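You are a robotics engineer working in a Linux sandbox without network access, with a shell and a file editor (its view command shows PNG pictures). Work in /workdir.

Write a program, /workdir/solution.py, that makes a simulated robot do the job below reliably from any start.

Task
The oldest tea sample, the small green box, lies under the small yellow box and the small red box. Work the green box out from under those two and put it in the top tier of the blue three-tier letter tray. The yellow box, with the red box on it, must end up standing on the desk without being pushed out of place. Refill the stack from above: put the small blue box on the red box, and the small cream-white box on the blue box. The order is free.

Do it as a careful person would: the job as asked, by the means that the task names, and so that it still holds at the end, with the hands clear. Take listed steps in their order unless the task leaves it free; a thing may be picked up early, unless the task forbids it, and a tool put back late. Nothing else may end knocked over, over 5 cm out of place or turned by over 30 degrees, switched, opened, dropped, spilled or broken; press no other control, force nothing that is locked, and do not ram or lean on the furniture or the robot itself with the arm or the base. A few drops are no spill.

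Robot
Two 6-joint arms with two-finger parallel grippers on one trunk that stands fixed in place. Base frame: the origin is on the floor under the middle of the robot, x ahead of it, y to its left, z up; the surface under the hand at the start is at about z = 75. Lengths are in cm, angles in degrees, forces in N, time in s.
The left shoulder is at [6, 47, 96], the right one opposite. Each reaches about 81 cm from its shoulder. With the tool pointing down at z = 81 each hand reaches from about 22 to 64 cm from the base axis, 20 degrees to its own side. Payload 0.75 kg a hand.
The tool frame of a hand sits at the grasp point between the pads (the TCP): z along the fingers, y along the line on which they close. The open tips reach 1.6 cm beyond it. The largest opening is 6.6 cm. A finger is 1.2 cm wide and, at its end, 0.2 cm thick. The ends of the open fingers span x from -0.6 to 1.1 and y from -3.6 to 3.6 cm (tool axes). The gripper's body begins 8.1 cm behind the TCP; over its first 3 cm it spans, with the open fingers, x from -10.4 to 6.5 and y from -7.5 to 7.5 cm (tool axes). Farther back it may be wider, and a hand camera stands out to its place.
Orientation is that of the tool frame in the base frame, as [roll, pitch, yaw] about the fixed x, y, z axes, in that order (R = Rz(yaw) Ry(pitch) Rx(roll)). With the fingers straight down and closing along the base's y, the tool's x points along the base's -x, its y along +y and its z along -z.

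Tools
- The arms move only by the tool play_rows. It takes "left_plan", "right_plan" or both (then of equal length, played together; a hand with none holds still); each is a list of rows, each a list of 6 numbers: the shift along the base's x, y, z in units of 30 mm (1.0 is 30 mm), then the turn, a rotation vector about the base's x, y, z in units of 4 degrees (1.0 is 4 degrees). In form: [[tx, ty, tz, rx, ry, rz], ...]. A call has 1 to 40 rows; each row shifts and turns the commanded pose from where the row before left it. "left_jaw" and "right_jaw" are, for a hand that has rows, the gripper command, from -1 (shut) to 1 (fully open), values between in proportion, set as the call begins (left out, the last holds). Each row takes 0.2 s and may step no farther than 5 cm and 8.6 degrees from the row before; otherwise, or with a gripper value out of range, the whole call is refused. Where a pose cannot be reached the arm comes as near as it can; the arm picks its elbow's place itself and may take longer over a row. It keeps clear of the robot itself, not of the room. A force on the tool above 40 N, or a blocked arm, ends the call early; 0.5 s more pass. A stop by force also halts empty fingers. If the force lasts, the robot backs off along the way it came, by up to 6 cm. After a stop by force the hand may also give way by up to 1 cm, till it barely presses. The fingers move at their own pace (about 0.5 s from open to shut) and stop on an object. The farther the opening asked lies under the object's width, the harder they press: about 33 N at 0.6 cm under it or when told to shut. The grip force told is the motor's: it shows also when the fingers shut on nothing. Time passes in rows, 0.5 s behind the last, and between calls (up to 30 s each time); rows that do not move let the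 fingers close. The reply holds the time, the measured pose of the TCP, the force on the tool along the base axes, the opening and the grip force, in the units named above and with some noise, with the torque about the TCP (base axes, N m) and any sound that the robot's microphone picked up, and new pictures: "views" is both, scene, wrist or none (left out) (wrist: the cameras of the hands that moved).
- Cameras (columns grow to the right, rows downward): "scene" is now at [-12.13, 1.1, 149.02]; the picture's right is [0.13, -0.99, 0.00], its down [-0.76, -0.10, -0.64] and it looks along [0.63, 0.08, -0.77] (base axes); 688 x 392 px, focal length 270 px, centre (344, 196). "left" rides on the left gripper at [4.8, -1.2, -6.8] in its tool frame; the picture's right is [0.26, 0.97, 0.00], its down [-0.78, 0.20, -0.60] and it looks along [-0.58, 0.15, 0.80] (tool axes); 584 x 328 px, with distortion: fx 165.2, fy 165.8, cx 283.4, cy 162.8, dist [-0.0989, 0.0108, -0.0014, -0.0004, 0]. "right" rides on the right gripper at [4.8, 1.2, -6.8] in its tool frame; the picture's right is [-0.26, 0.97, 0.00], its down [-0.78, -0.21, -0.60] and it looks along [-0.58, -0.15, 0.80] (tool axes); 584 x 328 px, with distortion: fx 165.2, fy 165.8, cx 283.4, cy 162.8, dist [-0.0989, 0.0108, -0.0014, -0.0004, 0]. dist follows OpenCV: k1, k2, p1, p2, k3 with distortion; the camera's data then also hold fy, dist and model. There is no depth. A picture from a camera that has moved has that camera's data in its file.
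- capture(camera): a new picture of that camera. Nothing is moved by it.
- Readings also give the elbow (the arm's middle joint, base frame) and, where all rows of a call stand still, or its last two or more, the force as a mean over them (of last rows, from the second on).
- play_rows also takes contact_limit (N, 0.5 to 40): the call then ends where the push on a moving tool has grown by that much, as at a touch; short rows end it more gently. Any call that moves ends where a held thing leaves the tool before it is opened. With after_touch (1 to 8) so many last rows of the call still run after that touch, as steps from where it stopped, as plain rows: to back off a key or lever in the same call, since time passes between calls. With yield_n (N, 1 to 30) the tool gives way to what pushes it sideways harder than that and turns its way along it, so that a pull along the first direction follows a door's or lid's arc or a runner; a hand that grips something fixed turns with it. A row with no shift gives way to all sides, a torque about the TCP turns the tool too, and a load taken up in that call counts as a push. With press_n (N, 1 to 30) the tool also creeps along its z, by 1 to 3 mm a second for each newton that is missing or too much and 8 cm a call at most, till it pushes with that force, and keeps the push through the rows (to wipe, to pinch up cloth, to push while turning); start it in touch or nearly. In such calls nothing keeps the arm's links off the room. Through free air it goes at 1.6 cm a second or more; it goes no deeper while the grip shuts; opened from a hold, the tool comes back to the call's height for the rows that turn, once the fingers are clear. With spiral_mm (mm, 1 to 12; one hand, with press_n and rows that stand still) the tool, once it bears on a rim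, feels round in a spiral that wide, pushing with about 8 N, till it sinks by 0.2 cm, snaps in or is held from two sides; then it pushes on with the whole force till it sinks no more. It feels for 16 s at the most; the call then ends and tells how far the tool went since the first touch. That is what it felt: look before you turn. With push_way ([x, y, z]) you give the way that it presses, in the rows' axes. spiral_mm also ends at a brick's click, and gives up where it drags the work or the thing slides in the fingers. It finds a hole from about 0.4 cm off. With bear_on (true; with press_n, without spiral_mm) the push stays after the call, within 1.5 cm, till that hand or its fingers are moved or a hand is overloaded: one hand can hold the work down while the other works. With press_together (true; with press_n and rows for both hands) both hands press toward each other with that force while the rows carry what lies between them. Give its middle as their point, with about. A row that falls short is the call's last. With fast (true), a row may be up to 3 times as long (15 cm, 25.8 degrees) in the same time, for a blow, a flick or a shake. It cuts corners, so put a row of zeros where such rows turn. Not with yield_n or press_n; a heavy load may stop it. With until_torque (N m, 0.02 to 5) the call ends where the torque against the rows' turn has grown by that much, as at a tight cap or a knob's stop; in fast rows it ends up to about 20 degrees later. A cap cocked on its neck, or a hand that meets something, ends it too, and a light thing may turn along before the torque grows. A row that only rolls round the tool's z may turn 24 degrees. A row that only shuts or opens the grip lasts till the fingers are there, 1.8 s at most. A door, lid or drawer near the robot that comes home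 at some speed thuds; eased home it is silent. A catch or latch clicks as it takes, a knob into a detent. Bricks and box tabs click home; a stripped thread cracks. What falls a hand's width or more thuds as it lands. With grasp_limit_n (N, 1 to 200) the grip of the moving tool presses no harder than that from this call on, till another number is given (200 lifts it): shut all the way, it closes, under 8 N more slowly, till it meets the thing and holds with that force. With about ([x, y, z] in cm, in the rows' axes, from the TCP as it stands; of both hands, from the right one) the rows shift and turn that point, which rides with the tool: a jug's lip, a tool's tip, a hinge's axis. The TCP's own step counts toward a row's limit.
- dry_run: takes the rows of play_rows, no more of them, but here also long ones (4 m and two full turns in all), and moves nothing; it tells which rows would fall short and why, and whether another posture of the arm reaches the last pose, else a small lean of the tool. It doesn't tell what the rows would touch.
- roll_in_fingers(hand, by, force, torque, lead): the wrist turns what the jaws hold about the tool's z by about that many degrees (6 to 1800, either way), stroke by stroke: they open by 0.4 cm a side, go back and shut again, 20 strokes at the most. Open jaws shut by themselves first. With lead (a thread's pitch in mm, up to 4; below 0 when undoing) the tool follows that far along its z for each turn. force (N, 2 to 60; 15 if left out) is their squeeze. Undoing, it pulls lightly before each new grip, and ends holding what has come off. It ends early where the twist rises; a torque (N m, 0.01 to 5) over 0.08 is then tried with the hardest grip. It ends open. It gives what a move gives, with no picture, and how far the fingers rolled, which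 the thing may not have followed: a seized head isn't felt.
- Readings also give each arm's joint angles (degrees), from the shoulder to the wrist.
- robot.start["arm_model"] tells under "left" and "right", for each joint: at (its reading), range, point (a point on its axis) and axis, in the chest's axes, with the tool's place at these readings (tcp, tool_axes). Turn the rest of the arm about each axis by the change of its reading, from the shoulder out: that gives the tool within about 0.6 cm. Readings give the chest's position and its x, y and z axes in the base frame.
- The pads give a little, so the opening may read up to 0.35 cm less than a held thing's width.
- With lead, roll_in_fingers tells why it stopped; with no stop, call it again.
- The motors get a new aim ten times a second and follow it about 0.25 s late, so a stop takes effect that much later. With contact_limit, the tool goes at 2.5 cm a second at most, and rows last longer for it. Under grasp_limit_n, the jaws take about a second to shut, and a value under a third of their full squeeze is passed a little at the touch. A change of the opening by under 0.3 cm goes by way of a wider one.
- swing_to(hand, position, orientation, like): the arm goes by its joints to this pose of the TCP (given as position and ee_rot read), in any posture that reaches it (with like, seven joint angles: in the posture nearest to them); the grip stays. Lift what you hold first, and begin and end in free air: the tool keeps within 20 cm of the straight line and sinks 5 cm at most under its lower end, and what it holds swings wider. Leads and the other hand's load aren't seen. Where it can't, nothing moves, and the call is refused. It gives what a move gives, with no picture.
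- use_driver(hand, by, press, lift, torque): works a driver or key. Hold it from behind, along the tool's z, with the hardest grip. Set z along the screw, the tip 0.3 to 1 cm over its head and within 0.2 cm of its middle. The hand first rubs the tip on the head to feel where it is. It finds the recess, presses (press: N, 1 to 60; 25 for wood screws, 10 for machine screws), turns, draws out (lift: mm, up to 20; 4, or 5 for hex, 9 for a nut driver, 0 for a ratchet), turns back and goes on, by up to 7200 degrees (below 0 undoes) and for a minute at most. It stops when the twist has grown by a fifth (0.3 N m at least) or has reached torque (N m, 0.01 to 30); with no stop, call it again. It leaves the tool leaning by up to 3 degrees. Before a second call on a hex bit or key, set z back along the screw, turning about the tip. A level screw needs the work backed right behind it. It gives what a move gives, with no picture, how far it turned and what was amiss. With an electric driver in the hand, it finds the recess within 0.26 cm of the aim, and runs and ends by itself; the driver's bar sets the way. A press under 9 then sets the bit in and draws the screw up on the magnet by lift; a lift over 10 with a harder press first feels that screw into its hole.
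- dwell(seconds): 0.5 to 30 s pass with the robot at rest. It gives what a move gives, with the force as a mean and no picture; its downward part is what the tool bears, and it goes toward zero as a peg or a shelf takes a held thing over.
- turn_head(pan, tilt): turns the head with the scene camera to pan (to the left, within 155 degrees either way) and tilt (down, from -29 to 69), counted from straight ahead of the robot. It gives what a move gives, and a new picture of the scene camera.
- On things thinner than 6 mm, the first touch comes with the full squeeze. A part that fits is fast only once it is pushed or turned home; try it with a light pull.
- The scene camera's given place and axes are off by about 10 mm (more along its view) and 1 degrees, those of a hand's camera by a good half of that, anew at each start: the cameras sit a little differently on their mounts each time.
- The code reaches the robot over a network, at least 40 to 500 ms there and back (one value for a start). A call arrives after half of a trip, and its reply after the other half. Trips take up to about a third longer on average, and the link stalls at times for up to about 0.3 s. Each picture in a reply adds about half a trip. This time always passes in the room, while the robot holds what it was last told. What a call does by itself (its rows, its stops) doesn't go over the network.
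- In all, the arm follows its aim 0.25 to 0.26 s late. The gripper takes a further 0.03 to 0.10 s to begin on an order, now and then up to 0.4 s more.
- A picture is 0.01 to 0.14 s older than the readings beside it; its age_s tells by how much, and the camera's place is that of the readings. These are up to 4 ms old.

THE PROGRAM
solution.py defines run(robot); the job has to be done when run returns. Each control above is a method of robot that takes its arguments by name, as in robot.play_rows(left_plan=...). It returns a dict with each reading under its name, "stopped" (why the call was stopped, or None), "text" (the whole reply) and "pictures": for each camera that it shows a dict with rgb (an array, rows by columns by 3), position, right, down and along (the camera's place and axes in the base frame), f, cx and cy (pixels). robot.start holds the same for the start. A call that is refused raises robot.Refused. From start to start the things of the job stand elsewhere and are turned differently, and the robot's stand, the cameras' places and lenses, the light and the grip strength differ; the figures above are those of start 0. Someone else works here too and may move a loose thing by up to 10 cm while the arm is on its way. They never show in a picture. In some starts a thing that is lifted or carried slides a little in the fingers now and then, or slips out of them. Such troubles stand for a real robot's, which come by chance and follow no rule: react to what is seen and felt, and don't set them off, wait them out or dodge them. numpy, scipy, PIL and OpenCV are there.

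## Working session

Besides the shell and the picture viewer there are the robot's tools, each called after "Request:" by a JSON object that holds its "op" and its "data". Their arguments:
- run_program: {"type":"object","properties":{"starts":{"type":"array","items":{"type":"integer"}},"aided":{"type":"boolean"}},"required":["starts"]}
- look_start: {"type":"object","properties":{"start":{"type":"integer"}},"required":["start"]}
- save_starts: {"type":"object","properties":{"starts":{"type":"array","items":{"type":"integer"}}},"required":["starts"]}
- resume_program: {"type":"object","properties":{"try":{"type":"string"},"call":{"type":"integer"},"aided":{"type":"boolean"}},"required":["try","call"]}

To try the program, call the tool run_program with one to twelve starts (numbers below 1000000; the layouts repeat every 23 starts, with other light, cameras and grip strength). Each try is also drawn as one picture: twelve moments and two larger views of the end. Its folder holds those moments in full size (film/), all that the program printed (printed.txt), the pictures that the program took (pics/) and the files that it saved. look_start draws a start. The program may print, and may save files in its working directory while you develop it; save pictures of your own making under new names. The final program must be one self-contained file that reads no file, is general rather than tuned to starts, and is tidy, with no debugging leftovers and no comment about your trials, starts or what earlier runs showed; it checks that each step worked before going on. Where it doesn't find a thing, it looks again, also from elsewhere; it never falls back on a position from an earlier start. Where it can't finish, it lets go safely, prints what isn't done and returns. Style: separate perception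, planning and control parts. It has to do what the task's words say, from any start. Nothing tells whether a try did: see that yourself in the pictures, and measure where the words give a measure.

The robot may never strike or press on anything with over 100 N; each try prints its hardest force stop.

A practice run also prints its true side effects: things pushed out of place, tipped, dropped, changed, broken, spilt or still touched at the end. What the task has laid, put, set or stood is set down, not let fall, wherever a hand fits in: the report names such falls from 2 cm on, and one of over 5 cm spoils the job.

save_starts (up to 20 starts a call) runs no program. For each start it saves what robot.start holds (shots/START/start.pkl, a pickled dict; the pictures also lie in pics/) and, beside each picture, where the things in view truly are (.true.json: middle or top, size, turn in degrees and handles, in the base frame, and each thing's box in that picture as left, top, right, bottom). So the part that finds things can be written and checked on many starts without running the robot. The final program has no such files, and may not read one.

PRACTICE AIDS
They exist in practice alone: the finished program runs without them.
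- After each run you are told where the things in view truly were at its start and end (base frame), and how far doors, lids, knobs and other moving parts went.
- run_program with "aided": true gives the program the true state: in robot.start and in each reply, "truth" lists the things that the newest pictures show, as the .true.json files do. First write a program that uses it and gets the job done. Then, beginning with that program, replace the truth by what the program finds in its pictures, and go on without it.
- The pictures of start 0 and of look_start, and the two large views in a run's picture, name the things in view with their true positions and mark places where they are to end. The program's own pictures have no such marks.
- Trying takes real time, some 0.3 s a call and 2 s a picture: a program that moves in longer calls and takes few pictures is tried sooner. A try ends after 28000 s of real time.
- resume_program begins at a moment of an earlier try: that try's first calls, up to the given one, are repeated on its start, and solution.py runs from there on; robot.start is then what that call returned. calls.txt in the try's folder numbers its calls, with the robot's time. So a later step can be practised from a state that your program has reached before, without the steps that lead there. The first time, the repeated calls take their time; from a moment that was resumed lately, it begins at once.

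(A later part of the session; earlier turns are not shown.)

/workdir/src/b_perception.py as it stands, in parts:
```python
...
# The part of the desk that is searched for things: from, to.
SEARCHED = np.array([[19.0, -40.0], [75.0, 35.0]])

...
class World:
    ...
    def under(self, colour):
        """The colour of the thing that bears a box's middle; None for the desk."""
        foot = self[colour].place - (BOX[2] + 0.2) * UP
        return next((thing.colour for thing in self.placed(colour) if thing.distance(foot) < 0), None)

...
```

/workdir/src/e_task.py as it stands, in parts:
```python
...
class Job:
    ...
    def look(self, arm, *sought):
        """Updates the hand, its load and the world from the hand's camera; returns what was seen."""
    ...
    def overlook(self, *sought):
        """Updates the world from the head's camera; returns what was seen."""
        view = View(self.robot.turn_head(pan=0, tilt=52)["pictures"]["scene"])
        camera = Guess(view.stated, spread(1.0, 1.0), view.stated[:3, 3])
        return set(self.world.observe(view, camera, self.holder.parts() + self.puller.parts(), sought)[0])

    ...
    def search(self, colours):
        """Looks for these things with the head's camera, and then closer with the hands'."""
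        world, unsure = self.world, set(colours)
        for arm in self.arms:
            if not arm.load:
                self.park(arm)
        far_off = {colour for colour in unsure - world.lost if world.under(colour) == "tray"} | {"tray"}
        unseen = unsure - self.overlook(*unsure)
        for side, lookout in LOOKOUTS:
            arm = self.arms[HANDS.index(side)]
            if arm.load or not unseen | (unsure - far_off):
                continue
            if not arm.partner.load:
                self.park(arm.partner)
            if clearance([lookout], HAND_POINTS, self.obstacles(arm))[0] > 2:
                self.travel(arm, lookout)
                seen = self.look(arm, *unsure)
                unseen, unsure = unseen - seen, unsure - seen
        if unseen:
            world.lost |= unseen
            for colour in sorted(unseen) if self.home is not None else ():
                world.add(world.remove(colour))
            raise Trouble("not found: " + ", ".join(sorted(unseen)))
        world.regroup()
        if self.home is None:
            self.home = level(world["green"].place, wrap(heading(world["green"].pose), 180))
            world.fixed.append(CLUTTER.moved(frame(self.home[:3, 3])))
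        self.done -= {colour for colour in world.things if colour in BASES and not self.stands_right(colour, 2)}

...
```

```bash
        """A box looks the same from both ends: takes the end towards the robot as its back."""
        box = self.world[colour]
        self.world.things[colour] = box.at(level(box.place, wrap(heading(box.pose), 180)))
        return self.world[colour]

    def ease(self):
        """Takes the yellow box, with the red one on it, and holds it just clear of what it stood on."""
        world, holder, puller = self.world, self.holder, self.puller
        yellow, green = self.face_front("yellow"), self.face_front("green")
        on_green = world.under("yellow") == "green"
        if on_green:
            hands = green.pose @ np.array(WAY_OUT + WAY_UP) @ inverse(PULL.grip())
            lane = np.vstack([apply(hand, HAND_POINTS) for hand in hands])
            for colour in ("blue", "white"):
                if world[colour].distance(lane).min() < 1.2:
                    return self.shove(colour, None, lane)
            self.travel(puller, PULL.pose(green, 12) @ frame((0, 0, -6)))
        else:
            self.park(puller)
        self.travel(holder, HOLD.pose(yellow, HOLD.entry(3 * BOX[2]) + 5.5))
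        self.take(holder, "yellow", HOLD)
        stood = holder.pose @ holder.held.pose
        if on_green and np.linalg.norm(stood[:2, 3] - self.home[:2, 3]) < 1.5:
            self.home = level((*stood[:2, 3], DESK + BOX[2]), heading(stood))
        holder.move(shifted(holder.pose, EASE * UP), pace=0.5, within=0.25, tries=2)

    def pull(self):
        """Slides the green box out sideways from under the held ones, and lifts it."""
        holder, puller = self.holder, self.puller
        aloft = self.home @ frame(2 * BOX[2] * UP + EASE)
        for _ in range(3):
            holder.move(holder.holding_at(aloft), pace=0.7, within=0.2)
            holder.relax()
            self.look(holder)
            if holder.miss(holder.holding_at(aloft))[0] < 0.6:
                break
        start = PULL.pose(self.face_front("green"), 10)
        if puller.miss(start)[0] > 10:
            self.travel(puller, start @ frame((0, 0, -6)))
        puller.move(start, tries=1)
        self.take(puller, "green", PULL)
        stood = puller.pose @ puller.held.pose
        out = (inverse(self.home) @ stood)[1, 3]
        origin = stood if out < 1.5 else self.home
        last = stood
        for station in [station for station in WAY_OUT if station[1, 3] > out - 1.5] + WAY_UP:
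            puller.move(puller.holding_at(origin @ station), pace=0.7, within=0.3)
            if puller.miss(puller.holding_at(origin @ station))[0] > 1.2:
                puller.move(puller.holding_at(last), pace=0.7)
                self.release(puller, last, (1.0, 5.0))
                raise Trouble("the green box does not come free")
            if station[2, 3] < 1:
                last = origin @ station @ frame(-station[2, 3] * UP)

    def restore(self):
        """Sets the yellow box, with the red one on it, down where the stack stood."""
        holder = self.holder
        self.look(holder)
        hover = holder.holding_at(shifted(self.home, 3 * UP))
        if holder.miss(hover)[0] > 6:
            self.travel(holder, hover)
        holder.move(hover, pace=0.7, tries=2)
        self.lower(holder, self.home, DESK)
        self.withdraw(holder)
        self.inspect(holder, "yellow")

    def shove(self, colour, goal, lane=()):
        """Slides a box over the desk with the fingertips on its top."""
        world = self.world
        plan = plan_shove(self.arms, world, colour, goal, lane)
        if plan is None:
            world.lost.add(colour)
            raise Trouble(f"there is no way to get at the {colour} box")
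        arm, hand, shift = plan
        hand = inverse(world[colour].pose) @ hand
        self.park(arm.partner)
        self.travel(arm, shifted(world[colour].pose @ hand, 7 * UP))
        arm.set_jaw(SHOVING_GAP)
        for height in (7, 2):
            arm.move(shifted(world[colour].pose @ hand, height * UP))
            self.sight(arm, colour)
        arm.move(world[colour].pose @ hand, pace=0.5, tries=1)
        start = arm.pose
        arm.slide(shift, 3)
        went = difference(start, arm.pose)[:3] * (1, 1, 0)
        world.things[colour] = tea_box(colour, shifted(world[colour].pose, went), (1.5, 10.0))
        arm.move(shifted(arm.pose, 7 * UP), tries=1)
        arm.set_jaw(OPEN)
        self.sight(arm, colour)

    def goal_of(self, colour):
        return in_tray() if BASES[colour] == "tray" else on_box(BASES[colour])

    def aside(self, colour):
        return on_desk(self.world, colour, [tea_box("yellow", self.home)])

    def transfer(self, colour, goal):
        """Takes a box to the goal. One that is awkward to take is first moved to a better place."""
        world, failed = self.world, self.failed_grasps[colour]
        cost, arm, grasp = plan_grasp(self.arms, world, colour, goal, failed)
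        if cost > 5:
            aside = self.aside(colour)
            detour = plan_grasp(self.arms, world, colour, aside, failed)
            if detour[0] < cost - 3:
                (cost, arm, grasp), goal = detour, aside
        if arm is None:
            return self.shove(colour, goal)
        self.park(arm.partner)
        failed.append(grasp.pose(world[colour]))
        self.travel(arm, grasp.pose(world[colour], grasp.entry() + 5.5))
        self.take(arm, colour, grasp)
        failed.pop()
        arm.move(shifted(arm.pose, 4 * UP), pace=1.0, tries=1)
        self.put(arm, goal)

    def put(self, arm, goal):
        """Carries the held box to the goal, lines it up there by sight, and sets it down."""
        world, colour = self.world, arm.held.colour

        def plan():
            cost, index = plan_set_down(arm, arm.held.pose, goal, world, colour)
            if cost > TOO_DEAR + 5:
                raise Trouble(f"the {arm.side} hand can't set the {colour} box down there")
            return goal.origin(world) @ goal.poses[index], arm.holding_at(goal.origin(world) @ goal.hovers[index])

        if not arm.partner.load:
            self.park(arm.partner)
        for nearest in {"tray": (13, 5), None: ()}.get(goal.base, (5,)):
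            if not any(goal.base in seen for seen in self.looks_at(arm, [goal.base], plan()[1], nearest)):
                world.lost.update(world.group_of(goal.base))
                raise Trouble(f"the place for the {colour} box is not seen where it was")
        if goal.base is None:
            self.travel(arm, plan()[1])
        for _ in range(3):
            arm.move(plan()[1], within=0.4, tries=2)
            self.look(arm)
            rest, hover = plan()
            if arm.miss(hover)[0] < 1.5:
                break
        self.lower(arm, rest, world[goal.base].levels[1] if goal.base else DESK)
        arm.move(hover, pace=1.0, tries=2)
        if goal.base == BASES[colour]:
            self.inspect(arm, colour)

    def put_again(self, arm):
        """Has another go at the held box's own place; failing that, sets it on the desk."""
        colour = arm.held.colour
        try:
            if BASES[colour] in self.world.lost or BASES[colour] not in self.done | {"tray"}:
                raise Trouble(f"the place for the {colour} box is not ready")
            self.put(arm, self.goal_of(colour))
        except Slipped:
            raise
        except Trouble:
            if not arm.load:
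                raise
            self.put(arm, self.aside(colour))

    # ---- the order of work

    def next_step(self):
        """What is to be done next, going by what is known now; None when all is done."""
        world, holder, puller = self.world, self.holder, self.puller
        for arm in self.arms:
            if not arm.calibrated:
                return partial(self.calibrate, arm)
            if not arm.load and arm.opening < OPEN - 0.2:
                return partial(self.withdraw, arm)
        if holder.load and holder.held.colour == "yellow":
            if "green" in world.lost:
                return partial(self.search, ["green"])
            in_the_way = not puller.load and clearance([self.home], BOX_POINTS, [world["green"]])[0] < 0.5
            return self.pull if in_the_way else self.restore
        for arm in self.arms:
            if arm.load:
                return partial(self.put_again, arm)
        if world.lost:
            return partial(self.search, world.things if self.home is None else world.lost)
        for colour in BASES:
            if colour not in self.done:
                pile = [colour] + world.above(colour)
                if "yellow" in pile and set(world.above("yellow")) <= {"red"}:
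                    return self.ease
                if len(pile) > 1:
                    return partial(self.transfer, pile[-1], self.aside(pile[-1]))
                return partial(self.transfer, colour, self.goal_of(colour))
        return None if self.checked else self.check

    def attempt(self, step):
        """Takes one step; returns whether it went well."""
        try:
            step()
            return True
        except Trouble as trouble:
            print(trouble)
            if isinstance(trouble, Slipped):
                self.lose_load(trouble.arm)
            return False

    def let_go(self, arm):
        """Sets the hand's load down on whatever is below it, and opens the hand."""
        if arm.load:
            pose = arm.pose @ arm.held.pose
            place = self.home if arm.held.colour == "yellow" else pose
            below = level((*place[:2, 3], DESK + BOX[2]), heading(pose))
            arm.move(arm.holding_at(shifted(below, (pose[2, 3] - below[2, 3]) * UP)), pace=0.7)
            arm.feel_to(arm.holding_at(below))
            arm.relax()
            self.release(arm, arm.pose @ arm.held.pose, (1.0, 5.0))
            self.withdraw(arm)

    def work(self):
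        troubles = 0
        for _ in range(MOST_STEPS):
            if troubles >= MOST_TROUBLES or (step := self.next_step()) is None:
                break
            troubles += not self.attempt(step)
        for action, arm in itertools.product((self.let_go, self.park), self.arms):
            self.attempt(partial(action, arm))
        for colour, base in BASES.items():
            if colour not in self.done - self.world.lost:
                print(f"Not done: the {colour} box does not stand on the {base or 'desk'}.")


def run(robot):
    Job(robot).work()
E
python3 - <<'E'
s=open('/workdir/dev_tail.py').read()
s=s.replace("held=[a.held.moved(out[1] @ a.pose) for a in _JOB[0].arms if a.held and np.allclose(a.pose[:3, 3], camera.pivot)]","held=[b.moved(out[1] @ a.pose) for a in _JOB[0].arms for b in a.load if np.allclose(a.pose[:3, 3], camera.pivot)], hand=[(a.pose, a.mount, a.opening) for a in _JOB[0].arms if np.allclose(a.pose[:3, 3], camera.pivot)]")
s=s.replace('''_refit = refit_held
def refit_held(view, mount, box):
    out = _refit(view, mount, box)
    print('   held', box.colour, None if out is None else difference(box.pose, out.pose))''','''_refit = refit_load
def refit_load(view, mount, boxes):
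    out = _refit(view, mount, boxes)
    print('   held', boxes[0].colour, None if out is boxes else difference(boxes[0].pose, out[0].pose))''')
s=s.replace("'sight', 'next_step')","'sight', 'next_step', 'obstacles', 'stands_right', 'face_front', 'attempt', 'goal_of', 'aside', 'release', 'line_up', 'looks_at', 'let_go')")
s=s.replace("print('TROUBLE', name, t)","print('> TROUBLE', name, t)")
s=s.replace("""(r['stopped'] or '')[:75]))""","""_why[0])); _why[0] = ''""")
s=s.replace("""            CALLS.append(""","""            for k, v in s.last.items():
                if v and (k in ('stopped', 'heard') or 'out of reach' in k): print('  !! #%d' % s.n, k[:12], str(v)[:170])
            CALLS.append(""")
s=s.replace("_play = Arm.play","_why = ['']\n_play = Arm.play")
s=s.replace("""self.force.round(0)))
Arm.set_jaw""","""self.force.round(0)), self.robot.last[self.side + '_gripper_force'])
Arm.set_jaw""")
open('/workdir/dev_tail.py','w').write(s)
for f in ('show.py',):
    s=open('/workdir/'+f).read(); s=s.replace('W.others()[1:]','W.placed()').replace('W.others()','[PLATE]+W.placed()'); open('/workdir/'+f,'w').write(s)
E
cat lib.py | head -30; ./build.sh
```

```text
import glob,pickle,json
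for _f in sorted(glob.glob('/workdir/src/[a-y]_*.py')): exec(compile(open(_f).read(),_f,'exec'))
np.set_printoptions(precision=2,suppress=True,linewidth=200)
from sheet import sheet
def readpose(r,h): return frame(r[h+'_position'],Rotation.from_euler('xyz',r[h+'_ee_rot'],degrees=True).as_matrix())
def draw(rgb,view,items,crop=None,z=2):
    x,y,w,h=crop or (0,0,rgb.shape[1],rgb.shape[0])
    im=cv2.resize(rgb[y:y+h,x:x+w],None,fx=z,fy=z,interpolation=cv2.INTER_CUBIC)
    for uv,col in items:
        for u in uv: cv2.circle(im,tuple(np.round((np.clip(u,-1e4,1e4)-[x,y]+0.5)*z-0.5).astype(int)),1,col,-1)
    return im
```

```bash
cd /workdir && cat > ed.py <<'E'
def sub(path, old, new):
    path={'a':'src/a_geometry.py','b':'src/b_perception.py','c':'src/c_planning.py','d':'src/d_control.py','e':'src/e_task.py','t':'dev_tail.py'}.get(path,path)
    s=open(path).read(); assert s.count(old)==1,(path,old,s.count(old)); open(path,'w').write(s.replace(old,new))
E
python3 - <<'E'
from ed import sub
sub('e','''        world, unsure = self.world, set(colours)
''','''        world, unsure, sought = self.world, set(colours), self.world.lost.intersection(colours)
''')
sub('e','''        far_off = {colour for colour in unsure - world.lost if world.under(colour) == "tray"} | {"tray"}
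        unseen = unsure - self.overlook(*unsure)''','''        far_off = {colour for colour in unsure - sought if world.under(colour) == "tray"} | {"tray"}
        unseen = unsure - self.overlook(*sought)''')
sub('e','seen = self.look(arm, *unsure)','seen = self.look(arm, *(sought & unsure))')
s=open('src/e_task.py').read().replace('put_again','deliver').replace('''"""Has another go at the held box's own place; failing that, sets it on the desk."""''','''"""Puts the held box in its own place; failing that, on the desk, to be taken anew."""'''); open('src/e_task.py','w').write(s)
sub('b','[[19.0, -40.0], [75.0, 35.0]]','[[19.0, -30.0], [75.0, 35.0]]')
E
./build.sh && python3 t_plan.py
```

```text
0 6 b(37 -5 y36) 2.0 r az36 t20 b-1.0 u1.4 0.3s | w(39 -15 y13) 0.2 r az13 t40 b0.5 u0.7 0.3s
1 6 b(41 -7 y-38) 0.4 l az-38 t30 b-1.0 u0.7 0.3s | w(24 -9 y21) 0.9 r az-159 t30 b-1.0 u0.7 0.3s
2 1 b(29 -12 y79) 0.5 r az79 t10 b-1.0 u0.7 0.3s | w(32 -22 y-69) 0.0 r az111 t30 b0.5 u0.7 0.3s
3 6 b(44 -4 y-21) 0.5 r az-21 t30 b-1.0 u0.7 0.3s | w(26 -18 y15) 0.9 r az-165 t30 b0.5 u0.7 0.4s
4 6 b(46 -11 y-45) 0.1 r az-45 t30 b0.5 u0.7 0.3s | w(32 -10 y-86) 0.1 r az94 t40 b0.5 u0.7 0.3s
5 1 b(48 -4 y-82) NONE | w(23 -16 y-18) 0.0 r az162 t30 b0.5 u0.7 0.3s
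6 6 b(37 -9 y14) 0.4 r az14 t30 b0.5 u1.4 0.3s | w(26 -14 y37) 2.9 r az37 t-20 b-1.0 u0.7 0.4s
7 6 b(44 0 y-90) 1.0 r az90 t40 b0.5 u0.7 0.3s | w(23 -8 y47) 1.5 l az-133 t20 b0.5 u0.7 0.3s
8 6 b(36 -14 y46) 1.1 r az46 t20 b0.5 u0.7 0.4s | w(24 -9 y51) 0.6 l az-129 t20 b1.5 u0.7 0.3s
9 1 b(42 -18 y38) 0.4 r az38 t10 b0.5 u0.7 0.3s | w(23 -12 y67) NONE
10 6 b(41 -9 y-79) 0.0 r az101 t40 b0.5 u0.7 0.3s | w(24 -6 y66) NONE
11 6 b(50 -18 y-18) 0.1 r az-18 t40 b1.5 u0.7 0.3s | w(38 -4 y68) 0.9 r az68 t30 b0.5 u0.7 0.4s
12 1 b(42 -9 y43) 0.2 r az43 t20 b0.5 u0.7 0.3s | w(24 -16 y73) 0.9 l az-107 t30 b1.5 u1.4 0.3s
13 6 b(39 -11 y-52) 0.0 r az-52 t40 b0.5 u0.7 0.3s | w(23 -18 y-43) 0.1 r az137 t40 b0.5 u0.7 0.3s
14 6 b(41 -13 y-9) 0.0 r az-9 t40 b0.5 u0.7 0.3s | w(23 -13 y31) 1.5 r az-149 t30 b0.5 u0.7 0.3s
15 6 b(42 -6 y81) 0.1 r az81 t30 b0.5 u0.7 0.3s | w(26 -13 y-54) 0.1 r az126 t40 b0.5 u0.7 0.3s
16 6 b(40 -10 y59) 0.8 r az59 t20 b-1.0 u0.7 0.3s | w(30 -15 y-15) 0.1 r az165 t40 b0.5 u0.7 0.3s
17 6 b(47 -14 y-46) 0.0 r az-46 t40 b0.5 u0.7 0.3s | w(30 -5 y-41) 0.1 r az139 t40 b0.5 u0.7 0.3s
18 6 b(44 -5 y0) 0.4 r az-0 t30 b-1.0 u0.7 0.3s | w(24 -14 y69) 0.6 l az-111 t40 b2.2 u1.4 0.3s
19 6 b(43 -4 y-55) 0.7 l az-55 t20 b-1.0 u0.7 0.3s | w(22 -18 y13) 0.7 r az-167 t40 b0.5 u0.7 0.3s
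20 6 b(47 3 y34) 1.1 r az34 t30 b0.5 u1.4 0.3s | w(22 -3 y-83) NONE
21 1 b(39 -18 y-61) 0.0 r az119 t30 b0.5 u0.7 0.3s | w(29 -10 y5) 0.6 r az5 t20 b0.5 u1.4 0.3s
22 6 b(40 -16 y-62) 0.0 r az118 t40 b0.5 u0.7 0.3s | w(29 -11 y39) 1.8 r az39 t20 b0.5 u0.7 0.4s
```

Request:
{"op": "run_program", "data": {"starts": [24,29,35,36]}}

```text
start 24: the program ran to its end; ended at 454 s after 209 calls; force stops 0; side effects: sample d2 was pushed out of place; picture: runs/014_start24/film.png
truly, at the start (base frame, cm): tea sample box middle [32.0, 5.8, 77.2], turned -90.0 degrees; out-tray stack upper tier top [65.0, 2.5, 97.0], turned -90.0 degrees; tea sample box middle [40.9, -6.6, 77.2], turned 52.0 degrees; tea sample box middle [32.0, 5.8, 86.2], turned -90.0 degrees; tea sample box middle [24.1, -8.7, 77.2], turned -69.0 degrees; tea sample box middle [32.0, 5.8, 81.7], turned -90.0 degrees; tied bundle of flat boxes middle [42.5, 36.0, 82.5], turned -86.0 degrees; flat gift box middle [43.4, 34.5, 77.8], turned -94.0 degrees; flat gift box middle [42.4, 35.3, 76.2], turned -90.0 degrees; flat gift box middle [43.4, 36.1, 77.0], turned -87.0 degrees
truly, at the end (base frame, cm): tea sample box middle [61.6, -2.5, 99.2], turned -49.0 degrees; out-tray stack upper tier top [65.0, 2.5, 97.0], turned -90.0 degrees; tea sample box middle [33.5, 5.2, 86.2], turned -90.0 degrees; tea sample box middle [33.5, 5.4, 81.7], turned -90.0 degrees; tea sample box middle [33.4, 5.5, 90.7], turned 90.0 degrees; tied bundle of flat boxes middle [42.5, 36.0, 82.5], turned -86.0 degrees; flat gift box middle [43.4, 34.5, 77.8], turned -94.0 degrees; flat gift box middle [43.4, 36.1, 77.0], turned -87.0 degrees; flat gift box middle [42.4, 35.3, 76.2], turned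 -90.0 degrees; flat gift box middle [42.5, 35.6, 75.4], turned -90.0 degrees; tea sample box middle [32.2, 5.4, 77.2], turned -86.0 degrees
the green box is not seen where it was
the green box is not seen where it was
the white box is not seen where it was set down

start 29: the program ran to its end; ended at 379 s after 148 calls; force stops 0; side effects: none; picture: runs/014_start29/film.png
truly, at the start (base frame, cm): tea sample box middle [32.0, 5.8, 77.2], turned -90.0 degrees; out-tray stack upper tier top [65.0, 2.5, 97.0], turned -90.0 degrees; tea sample box middle [36.7, -9.2, 77.2], turned -76.0 degrees; tea sample box middle [32.0, 5.8, 86.2], turned -90.0 degrees; tea sample box middle [25.9, -14.0, 77.2], turned 126.0 degrees; tea sample box middle [32.0, 5.8, 81.7], turned -90.0 degrees; tied bundle of flat boxes middle [42.5, 36.0, 82.5], turned -86.0 degrees; flat gift box middle [43.4, 34.5, 77.8], turned -94.0 degrees; red ledger middle [65.0, 3.0, 87.4], turned -90.0 degrees; flat gift box middle [42.4, 35.3, 76.2], turned -90.0 degrees; flat gift box middle [43.4, 36.1, 77.0], turned -87.0 degrees; out-tray stack middle [65.0, 2.5, 88.3], turned -90.0 degrees
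truly, at the end (base frame, cm): tea sample box middle [61.9, -3.6, 99.2], turned -59.0 degrees; out-tray stack upper tier top [65.0, 2.5, 97.0], turned -90.0 degrees; tea sample box middle [32.4, 5.6, 86.2], turned -92.0 degrees; tea sample box middle [32.4, 5.3, 81.7], turned -91.0 degrees; tea sample box middle [32.5, 5.4, 90.7], turned -92.0 degrees; tied bundle of flat boxes middle [42.5, 36.0, 82.5], turned -86.0 degrees; flat gift box middle [43.4, 34.5, 77.8], turned -94.0 degrees; flat gift box middle [43.4, 36.1, 77.0], turned -87.0 degrees; flat gift box middle [42.4, 35.3, 76.2], turned -90.0 degrees; flat gift box middle [42.5, 35.6, 75.4], turned -90.0 degrees; tea sample box middle [32.3, 5.2, 77.2], turned -90.0 degrees

start 35: the program ran to its end; ended at 320 s after 137 calls; force stops 0; side effects: none; picture: runs/014_start35/film.png
truly, at the start (base frame, cm): tea sample box middle [32.0, 0.8, 77.2], turned -90.0 degrees; out-tray stack upper tier top [65.0, -2.5, 97.0], turned -90.0 degrees; tea sample box middle [41.6, -9.3, 77.2], turned -47.0 degrees; tea sample box middle [32.0, 0.8, 86.2], turned -90.0 degrees; tea sample box middle [24.3, -15.9, 77.2], turned 163.0 degrees; tea sample box middle [32.0, 0.8, 81.7], turned -90.0 degrees; tied bundle of flat boxes middle [42.5, 31.0, 82.5], turned -86.0 degrees; flat gift box middle [43.4, 29.6, 77.8], turned -94.0 degrees; red ledger middle [65.0, -2.0, 87.4], turned -90.0 degrees; flat gift box middle [42.4, 30.3, 76.2], turned -90.0 degrees; out-tray stack middle [65.0, -2.5, 88.3], turned -90.0 degrees; flat gift box middle [43.4, 31.1, 77.0], turned -87.0 degrees; flat gift box middle [42.5, 30.6, 75.4], turned -90.0 degrees
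truly, at the end (base frame, cm): tea sample box middle [62.0, -9.6, 99.2], turned -90.0 degrees; out-tray stack upper tier top [65.0, -2.5, 97.0], turned -90.0 degrees; tea sample box middle [32.0, 0.7, 86.2], turned -91.0 degrees; tea sample box middle [32.1, 0.6, 81.7], turned -91.0 degrees; tea sample box middle [31.8, 0.5, 90.7], turned -94.0 degrees; tied bundle of flat boxes middle [42.5, 31.0, 82.5], turned -86.0 degrees; flat gift box middle [43.4, 29.6, 77.8], turned -94.0 degrees; flat gift box middle [43.4, 31.1, 77.0], turned -87.0 degrees; flat gift box middle [42.4, 30.3, 76.2], turned -90.0 degrees; flat gift box middle [42.5, 30.6, 75.4], turned -90.0 degrees; tea sample box middle [32.0, 0.7, 77.2], turned -90.0 degrees

start 36: the program ran to its end; ended at 352 s after 156 calls; force stops 0; side effects: none; picture: runs/014_start36/film.png
truly, at the start (base frame, cm): tea sample box middle [32.0, 5.8, 77.2], turned -90.0 degrees; out-tray stack upper tier top [65.0, 2.5, 97.0], turned -90.0 degrees; tea sample box middle [38.7, -10.8, 77.2], turned -142.0 degrees; tea sample box middle [32.0, 5.8, 86.2], turned -90.0 degrees; tea sample box middle [23.1, -17.8, 77.3], turned 47.0 degrees; tea sample box middle [32.0, 5.8, 81.7], turned -90.0 degrees; tied bundle of flat boxes middle [42.5, 36.0, 82.5], turned -86.0 degrees; red ledger middle [65.0, 3.0, 87.4], turned -90.0 degrees; out-tray stack middle [65.0, 2.5, 88.3], turned -90.0 degrees
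truly, at the end (base frame, cm): tea sample box middle [62.8, -2.6, 99.2], turned -50.0 degrees; out-tray stack upper tier top [65.0, 2.5, 97.0], turned -90.0 degrees; tea sample box middle [32.7, 5.3, 86.2], turned 91.0 degrees; tea sample box middle [32.7, 5.4, 81.7], turned -89.0 degrees; tea sample box middle [32.2, 5.4, 90.7], turned -89.0 degrees; tied bundle of flat boxes middle [42.5, 36.0, 82.5], turned -86.0 degrees; flat gift box middle [43.4, 34.5, 77.8], turned -94.0 degrees; flat gift box middle [43.4, 36.1, 77.0], turned -87.0 degrees; flat gift box middle [42.4, 35.3, 76.2], turned -90.0 degrees; flat gift box middle [42.5, 35.6, 75.4], turned -90.0 degrees; tea sample box middle [32.5, 5.4, 77.2], turned -89.0 degrees
the blue box is not seen where it was
```

```bash
cd /workdir && sed -n 1,125p runs/014_start24/trace.txt | grep -v "^  #.* [lr] n[0-9]* to .*XXX" | cut -c1-190 | sed 's/  */ /g' | awk 'NR>14'
```

```text
LOOK 2 #9 [-0.25 -0.26 0.63 -3.49 2.99 -0.33] tray[s1.00 n74 65.2 2.6 -0] green[s1.00 n36 32.1 5.9 1] blue[s1.00 n15 40.9 -6.4 -38] white[s0.87 n26 24.1 -8.6 21] cpu 0.8
 #10 t34 l n2 to (33.87 5.90 93.25 az0.7 t-10.0) miss [-0.05 0.12 0. ] [0.1 0.6 0.2] F[ 2. -1. 5.] w6.60 
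LOOK 3 #11 [ 0.01 0.06 -0.12 -0.37 0.43 0.24] tray[s1.00 n63 65.1 2.5 0] green[s1.00 n36 32.1 5.9 0] white[s0.68 n15 24.1 -8.7 20] cpu 0.9
 #12 t37 l n2 to (33.91 5.91 90.95 az0.5 t-10.0) miss [-0.06 0.06 0.13] [-0.3 -0. 0.2] F[0. 1. 4.] w6.60 
 #13 t39 l n1 to (33.91 5.91 90.95 az0.5 t-10.0) miss [ 0.12 -0.2 0.11] [-0.5 -0.2 -0.3] F[-12. 17. -2.] w6.60 
 #14 t40 l n1 to (33.91 5.91 90.95 az0.5 t-10.0) miss [-0.08 0.12 -0.26] [ 0.3 -0. -0.4] F[ 14. -19. -2.] w6.60 
LOOK 4 #15 [ 0.12 0.01 -0.01 -0.11 -0.12 0.13] tray[s1.00 n61 65.2 2.4 0] green[s1.00 n36 32.2 5.9 0] white[s0.83 n15 24.1 -8.7 20] cpu 0.7
 #16 t43 l n1 to (34.04 5.92 90.95 az0.2 t-10.0) miss [ 0.04 -0.09 0.05] [-0.1 -0.4 0.3] F[-12. 17. -2.] w6.60 
LOOK 5 #17 [ 0.05 0.01 -0.03 -0.09 0.15 0.01] tray[s1.00 n61 65.2 2.4 0] green[s1.00 n36 32.3 5.9 0] white[s0.72 n13 24.2 -8.7 20] cpu 0.9
 #18 t47 l n4 to (34.13 5.85 89.08 az0.4 t-9.8) miss [-0.18 0.15 0.02] [0.3 0.5 0.1] F[ 1. -2. 6.] w6.60 
 #19 t49 l n4 to (34.11 5.87 87.21 az0.3 t-9.9) miss [ 0. -0.01 0.23] [-0.4 -0.1 0. ] F[ 1. -2. 5.] w6.60 
 #20 t51 l n4 to (34.09 5.89 85.33 az0.2 t-9.9) miss [0.02 0.02 0.11] [-0.3 -0.2 -0. ] F[ 1. -2. 6.] w6.60 
 #21 t53 l n4 to (34.08 5.92 83.45 az0.1 t-10.0) miss [ 0.04 -0. 0.19] [ 0. 0. -0.1] F[-1. 1. 5.] w6.60 
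 #22 jaw l 0.0 -> w5.81 moved [-0.05 0. -0.11 0.1 0.1 -0.01] F[-1. 2. 5.] 15.2
 #23 t57 l n4 to (34.07 5.92 85.33 az0.0 t-10.1) miss [ 0.15 -0.26 0. ] [-0.3 -0.1 -0.2] F[ 1. -2. -9.] w5.81 
 #24 t58 l n1 to (34.07 5.92 85.33 az0.0 t-10.1) miss [-0.07 0.26 -0.45] [ 0.7 0.2 -0.2] F[ 14. -19. -5.] w5.81 
> pull
 #25 t60 l n4 to (36.57 5.92 85.33 az0.0 t-10.1) miss [-0.13 -0.15 0.04] [-0.2 -0.1 0.1] F[-13. 17. -0.] w5.81 
 held yellow [-0.06 0.07 -0.09 -0.09 0.94 0.79]
LOOK 6 #27 [0. 0. 0. 0. 0. 0.] cpu 0.0
 #28 t65 r n4 to (29.08 5.91 88.93 az0.1 t50.0) miss [-0.2 0.09 0.26] [0.4 0.3 0.5] F[-2. -5. 4.] w6.60 
> take right green Grasp(flip=0, tilt=50, back=2.5, up=1.7, lean=4)
 #29 t66 r n1 to (29.18 5.91 87.50 az0.1 t50.0) miss [0.07 0.18 0.7 ] [ 0.9 -0.6 -0. ] F[ -4. -19. 6.] w6.60 
 #30 t68 r n1 to (29.18 5.91 87.50 az0.1 t50.0) miss [0.04 0.11 0.53] [ 0.9 -0.3 -0.3] F[ -3. -16. 5.] w6.60 
LOOK 7 #31 [ 0.7 0.79 -0.76 -1.36 -0.73 -7.08] tray[s0.94 n27 64.8 2.9 -2] blue[s0.94 n45 40.4 -5.4 -39] white[s0.88 n14 24.4 -10.3 18] cpu 0.9
> TROUBLE take the green box is not seen where it was
the green box is not seen where it was
> search 
 !! #32 right hand o row 6 (row 6: the arm would meet the other arm; short by 0.8 cm and 0.0 degrees)
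 #33 t73 r n20 to (30.00 -33.00 107.00 az-0.0 t0.0) miss [ 0.07 40.09 -5.41] [ -3.7 -50.8 -6.3] F[-1. -5. -9.] w6.60 
 #34 t78 r n16 to (30.00 -33.00 107.00 az-0.0 t0.0) miss [ 0.16 -0.19 0.97] [ 0. 0.3 -0.9] F[ 1. 2. -9.] w6.60 
LOOK 8 #35 [ 0.06 0.39 -1.12 -0.36 0.02 0.13] tray[s0.91 n127 65.2 2.4 0] green[s0.81 n25 31.9 5.6 2] blue[s1.00 n42 40.7 -6.8 -38] white[s0.87 n31 24.0 -9.0 20] cpu 1.1
 #36 t83 r n11 to (34.00 -9.00 101.00 az-0.0 t-5.0) miss [ 0.11 -0.16 -0.92] [-0.8 0.4 -0.2] F[-12. -16. -7.] w6.60 
LOOK 9 #37 [-0.59 -0.68 0.7 6.3 0.75 2.29] tray[s0.97 n77 65.3 2.6 0] green[s1.00 n34 32.0 5.7 1] blue[s0.95 n42 41.0 -6.7 -38] white[s1.00 n32 24.1 -8.8 21] cpu 0.9
> pull
 #38 t87 l n1 to (36.47 5.87 85.28 az0.8 t-9.2) miss [-0.07 0.19 -0.26] [-0. 0.5 0.1] F[ 16. -20. -4.] w5.81 
 #39 t88 l n1 to (36.47 5.87 85.28 az0.8 t-9.2) miss [ 0.16 -0.23 0.22] [-0.2 -0.6 0. ] F[ 0. 2. -8.] w5.81 
 #40 t90 l n1 to (36.47 5.87 85.28 az0.8 t-9.2) miss [-0.26 0.17 -0.27] [0.5 0.3 0.1] F[ 14. -19. -4.] w5.81 
 held yellow [ 0.19 -0.03 0.1 0.1 -2.86 0.21]
LOOK 10 #42 [0. 0. 0. 0. 0. 0.] cpu 0.6
 #43 t97 r n12 to (24.23 5.65 92.78 az0.6 t50.0) miss [-0.11 -0.18 -0.43] [-1. 0.1 0.6] F[0. 3. 5.] w6.60 
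 #44 t99 r n3 to (28.82 5.70 88.93 az0.6 t50.0) miss [-0.25 -0.06 -0.12] [-0.1 0. 0.4] F[ -3. -22. 3.] w6.60 
> take right green Grasp(flip=0, tilt=50, back=2.5, up=1.7, lean=4)
 #45 t100 r n1 to (28.92 5.70 87.50 az0.6 t50.0) miss [0.03 0.04 0.1 ] [ 0.2 -0.1 -0.1] F[ -4. -22. 3.] w6.60 
LOOK 11 #46 [ 0.61 0.46 -0.6 -1.42 -0.56 -6.11] tray[s0.92 n27 64.7 3.1 180] blue[s1.00 n47 40.5 -5.6 -39] white[s0.89 n16 24.5 -10.3 17] cpu 0.8
> TROUBLE take the green box is not seen where it was
the green box is not seen where it was
> search 
 !! #47 right hand o row 6 (row 6: the arm would meet the other arm; short by 0.9 cm and 0.0 degrees)
 #48 t105 r n20 to (30.00 -33.00 107.00 az-0.0 t0.0) miss [-0.34 39.81 -5.45] [ -3.1 -50.4 -4.8] F[-1. -5. -8.] w6.60 
 #49 t110 r n16 to (30.00 -33.00 107.00 az-0.0 t0.0) miss [ 0.2 -0.2 0.98] [ 0.5 0. -1.1] F[ 1. 1. -9.] w6.60 
LOOK 12 #50 [ 0.03 0.34 -1.15 -0.35 -0.01 0.15] tray[s0.92 n132 65.2 2.4 0] green[s0.75 n23 31.9 5.4 0] blue[s1.00 n42 40.7 -6.9 -38] white[s0.90 n31 24.0 -9.0 20] cpu 1.4
 #51 t116 r n11 to (34.00 -9.00 101.00 az-0.0 t-5.0) miss [ 0.04 -0.24 -0.84] [-0.9 0.2 -0.3] F[-12. -16. -7.] w6.60 
LOOK 13 #52 [-0.64 -0.61 0.59 5.9 0.66 2.3 ] tray[s0.99 n79 65.3 2.4 0] green[s1.00 n32 32.0 5.6 1] blue[s0.93 n41 40.9 -6.8 -38] white[s1.00 n32 24.1 -8.9 21] cpu 0.9
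> pull
 #53 t119 l n2 to (36.76 5.91 85.25 az1.0 t-12.0) miss [-0.08 -0.05 -0.16] [-0.1 -0.2 -0.1] F[-14. 17. -0.] w5.81 
 held yellow [-0.17 0.16 0.01 -0.56 -2.88 2.43]
LOOK 14 #55 [0. 0. 0. 0. 0. 0.] cpu 0.0
 #56 t126 r n12 to (24.23 5.57 92.78 az0.5 t50.0) miss [ 0.04 -0.1 -0.73] [-1.2 0.1 0.7] F[ -0. -23. 0.] w6.60 
 #57 t127 r n3 to (28.83 5.62 88.93 az0.5 t50.0) miss [-0.35 -0.12 -0.13] [-0.8 0.1 0.1] F[ -4. -23. 3.] w6.60 
> take right green Grasp(flip=0, tilt=50, back=2.5, up=1.7, lean=4)
 #58 t128 r n1 to (28.93 5.62 87.50 az0.5 t50.0) miss [-0. 0.08 0.45] [ 0.7 -0.2 0.1] F[-1. 6. 6.] w6.60 
LOOK 15 #59 [ 0.48 0.19 -0.67 -1.59 -0.78 -5.74] tray[s0.93 n33 64.7 2.8 179] green[s0.73 n11 32.2 6.7 -1] blue[s0.96 n46 40.4 -5.9 -39] white[s0.88 n15 24.5 -10.8 17] cpu 0.8
 #60 t132 r n2 to (29.31 6.78 84.31 az-1.1 t50.0) miss [ 0.01 -0.01 0.26] [ 0.5 0.1 -0.3] F[-1. 6. 5.] w6.60 
LOOK 16 #61 [ 0.39 -0.66 0.07 -0.23 -0.16 0.67] tray[s0.92 n17 65.1 2.7 -0] green[s0.73 n19 31.9 6.0 -0] blue[s1.00 n32 40.9 -6.5 -38] white[s1.00 n17 24.0 -8.7 21] cpu 1.2
 #62 t136 r n2 to (29.16 6.03 82.02 az-0.1 t50.0) miss [ 0.28 -0.08 0.05] [ 0.1 0.2 -0.5] F[1. 6. 4.] w6.60 
 #63 t137 r n1 to (29.16 6.03 82.02 az-0.1 t50.0) miss [ 0.05 0.04 -0.03] [-0. 0.1 0.1] F[1. 8. 3.] w6.60 
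LOOK 17 #64 [ 0. 0.01 0.02 0.34 -0.37 -0.03] tray[s0.88 n28 64.9 2.8 1] green[s0.80 n31 31.9 6.0 -0] blue[s0.94 n16 40.9 -6.5 -38] white[s1.00 n19 24.0 -8.8 21] cpu 0.8
 #65 t140 r n3 to (29.30 6.04 80.46 az-0.1 t50.1) miss [-0.08 -0.05 0.01] [ 0.1 -0.3 0. ] F[ -3. -21. 6.] w6.60 
 #66 t142 r n3 to (29.39 6.02 78.95 az-0.3 t50.0) miss [-0.13 0.1 0.2 ] [ 0.2 -0.1 0.3] F[ -3. -18. 6.] w6.60 
 #67 t143 r n1 to (29.39 6.02 78.95 az-0.3 t50.0) miss [-0.08 0.13 0.19] [0.4 0. 0.2] F[ -3. -11. 5.] w6.60 
 #68 jaw r 0.0 -> w5.81 moved [ 0.09 0.01 -0.04 0.06 0.1 -0.02] F[ -2. -13. 6.] 15.5
 #69 t147 r n1 to (29.40 6.15 79.45 az-0.2 t49.9) miss [-0.03 0.1 0.04] [0.2 0.1 0.1] F[ 2. 15. -10.] w5.81 
 #70 t149 r n4 to (29.41 8.98 79.47 az3.8 t49.9) miss [ 0.13 -0.35 -0.28] [-0.8 0. -0.6] F[ -4. -24. 7.] w5.81 
 #71 t150 r n1 to (29.41 8.98 79.47 az3.8 t49.9) miss [ 0. 0.01 -0.04] [-0.1 0. -0.1] F[ 2. 13. -8.] w5.81 
 #72 t153 r n8 to (29.50 13.35 79.51 az13.8 t50.0) miss [-0.15 0.13 -0.22] [0.3 0.3 0.3] F[ -3. -17. 6.] w5.81 
 #73 t156 r n7 to (29.23 13.69 83.96 az16.8 t50.0) miss [0.05 0.37 0.25] [ 0.4 -0.1 0.1] F[ 3. 27. -8.] w5.81 
 #74 t157 r n1 to (29.23 13.69 83.96 az16.8 t50.0) miss [-0.06 -0.22 -0.35] [-0.7 0.2 0. ] F[ 3. 31. -8.] w5.81 
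 #75 t158 r n1 to (29.23 13.69 83.96 az16.8 t50.0) miss [ 0.01 -0.01 0.01] [ 0.1 0.1 -0.1] F[-1. -4. -7.] w5.81 
 #76 t161 r n9 to (24.53 13.68 87.46 az16.8 t50.0) miss [0.29 0.13 0.1 ] [ 0.4 -0.2 -0. ] F[ 2. 25. -7.] w5.81 
 #77 t162 r n1 to (24.53 13.68 87.46 az16.8 t50.0) miss [-0.05 -0.02 -0.04] [-0.2 0.2 -0.2] F[ 2. 26. -6.] w5.81 
> restore
 held yellow [ -0.52 -0.02 0.12 -0.53 -10.85 1.11]
LOOK 18 #78 [0. 0. 0. 0. 0. 0.] cpu 0.0
 #79 t167 l n11 to (34.06 5.88 81.85 az4.7 t-25.8) miss [-0.09 -0.04 0.04] [ 0.2 -0.3 0.2] F[-14. 15. 2.] w5.81 
> lower left 
 #80 t169 l n2 to (34.01 5.86 80.87 az4.8 t-25.6) miss [-0.1 0.22 -0.2 ] [ 0.3 0.6 -0. ] F[-1. 1. 5.] w5.81 
 #81 t170 l n2 to (34.06 5.88 79.85 az4.7 t-25.8) miss [ 0.06 -0.04 0.1 ] [ 0.1 -0. 0.2] F[-13. 15. 4.] w5.81 
 #82 t172 l n4 to (34.06 5.88 78.45 az4.7 t-25.8) miss [ 0.08 -0.03 0.41] [-0.4 -0.4 0.1] F[ 1. -1. 8.] w5.81 
 #84 jaw l 6.6 -> w6.60 moved [ 0.08 -0.09 0.05 -0.18 -0.12 0.07] F[-2. 2. -1.] 0.1
> withdraw left
 #85 t178 l n4 to (33.93 5.69 82.40 az5.0 t-25.2) miss [ 0.36 -0.33 0.22] [-0.9 -0.5 -0. ] F[ 11. -12. -7.] w6.60 
 #86 t180 l n4 to (33.99 5.33 86.12 az4.9 t-24.8) miss [-0.03 0.03 -0.26] [0.3 0.3 0.1] F[ 1. -0. -8.] w6.60 
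 #87 t181 l n4 to (33.66 5.33 89.36 az5.0 t-25.1) miss [ 0.06 -0.09 -0.31] [ 0.2 0.1 -0.3] F[ 1. -1. -8.] w6.60 
> inspect left yellow
 #88 t184 l n5 to (29.24 10.88 92.05 az4.7 t-25.2) miss [-0.29 0.01 0.52] [0.2 0. 0.1] F[ 1. -2. 5.] w6.60 
LOOK 19 #89 [-0.02 -0.2 0.37 0.07 -0.51 -0.36] tray[s1.00 n34 65.3 2.5 -0] white[s0.80 n40 24.1 -8.6 21] cpu 0.8
 #90 t190 l n13 to (27.24 -1.32 89.05 az4.7 t-25.2) miss [ 0.22 0.05 -0.34] [ 0.3 -0.1 0.1] F[ 1. -2. 5.] w6.60 
LOOK 20 #91 [-0.3 0.26 -0.02 -0.25 0.06 -0.52] tray[s1.00 n36 65.2 2.8 0] blue[s0.98 n40 40.9 -6.5 -38] white[s1.00 n37 24.0 -8.5 21] yellow[s0.62 n34 33.1 5.5 0] cpu 1.0
> deliver right
> put right 
 #92 t198 l n17 to (32.00 31.00 107.00 az-0.0 t0.0) miss [-0.09 -0.49 0.99] [-0.8 0.4 -1.1] F[11. -8. 5.] w6.60 
 #93 t203 r n16 to (46.75 -9.67 110.70 az20.4 t49.9) miss [-0.02 0.41 0.12] [0.1 1.1 0.3] F[-2. -0. -8.] w5.81 
 held green [ 0.03 -0.05 0.22 0.32 3.14 -0.06]
LOOK 21 #94 [-0.06 0.11 -0.59 2.57 1.03 2.01] tray[s0.99 n69 65.3 2.7 -1] cpu 0.3
 #95 t207 r n6 to (55.47 -7.11 110.72 az29.6 t53.0) miss [ 0.15 0.02 -0.35] [0.1 0.3 0.3] F[-16. -15. -9.] w5.81 
 held green [ 0.01 -0. -0. -0.13 -0.01 -0.18]
LOOK 22 #96 [ 0.66 0.01 0.05 1.21 0.23 -0.7 ] tray[s0.91 n39 64.6 2.7 -2] cpu 0.3
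 #97 t211 r n3 to (60.24 -3.96 107.72 az38.4 t53.0) miss [-0.07 -0.03 -0.54] [0.1 0.1 0.1] F[-22. -18. -9.] w5.81 
 #98 t212 r n1 to (60.24 -3.96 107.72 az38.4 t53.0) miss [ 0.07 -0. -0.29] [0.1 0.1 0.1] F[-24. -19. -10.] w5.81 
 held green [ 0.01 -0. 0. 0.1 -0.03 -0.11]
```

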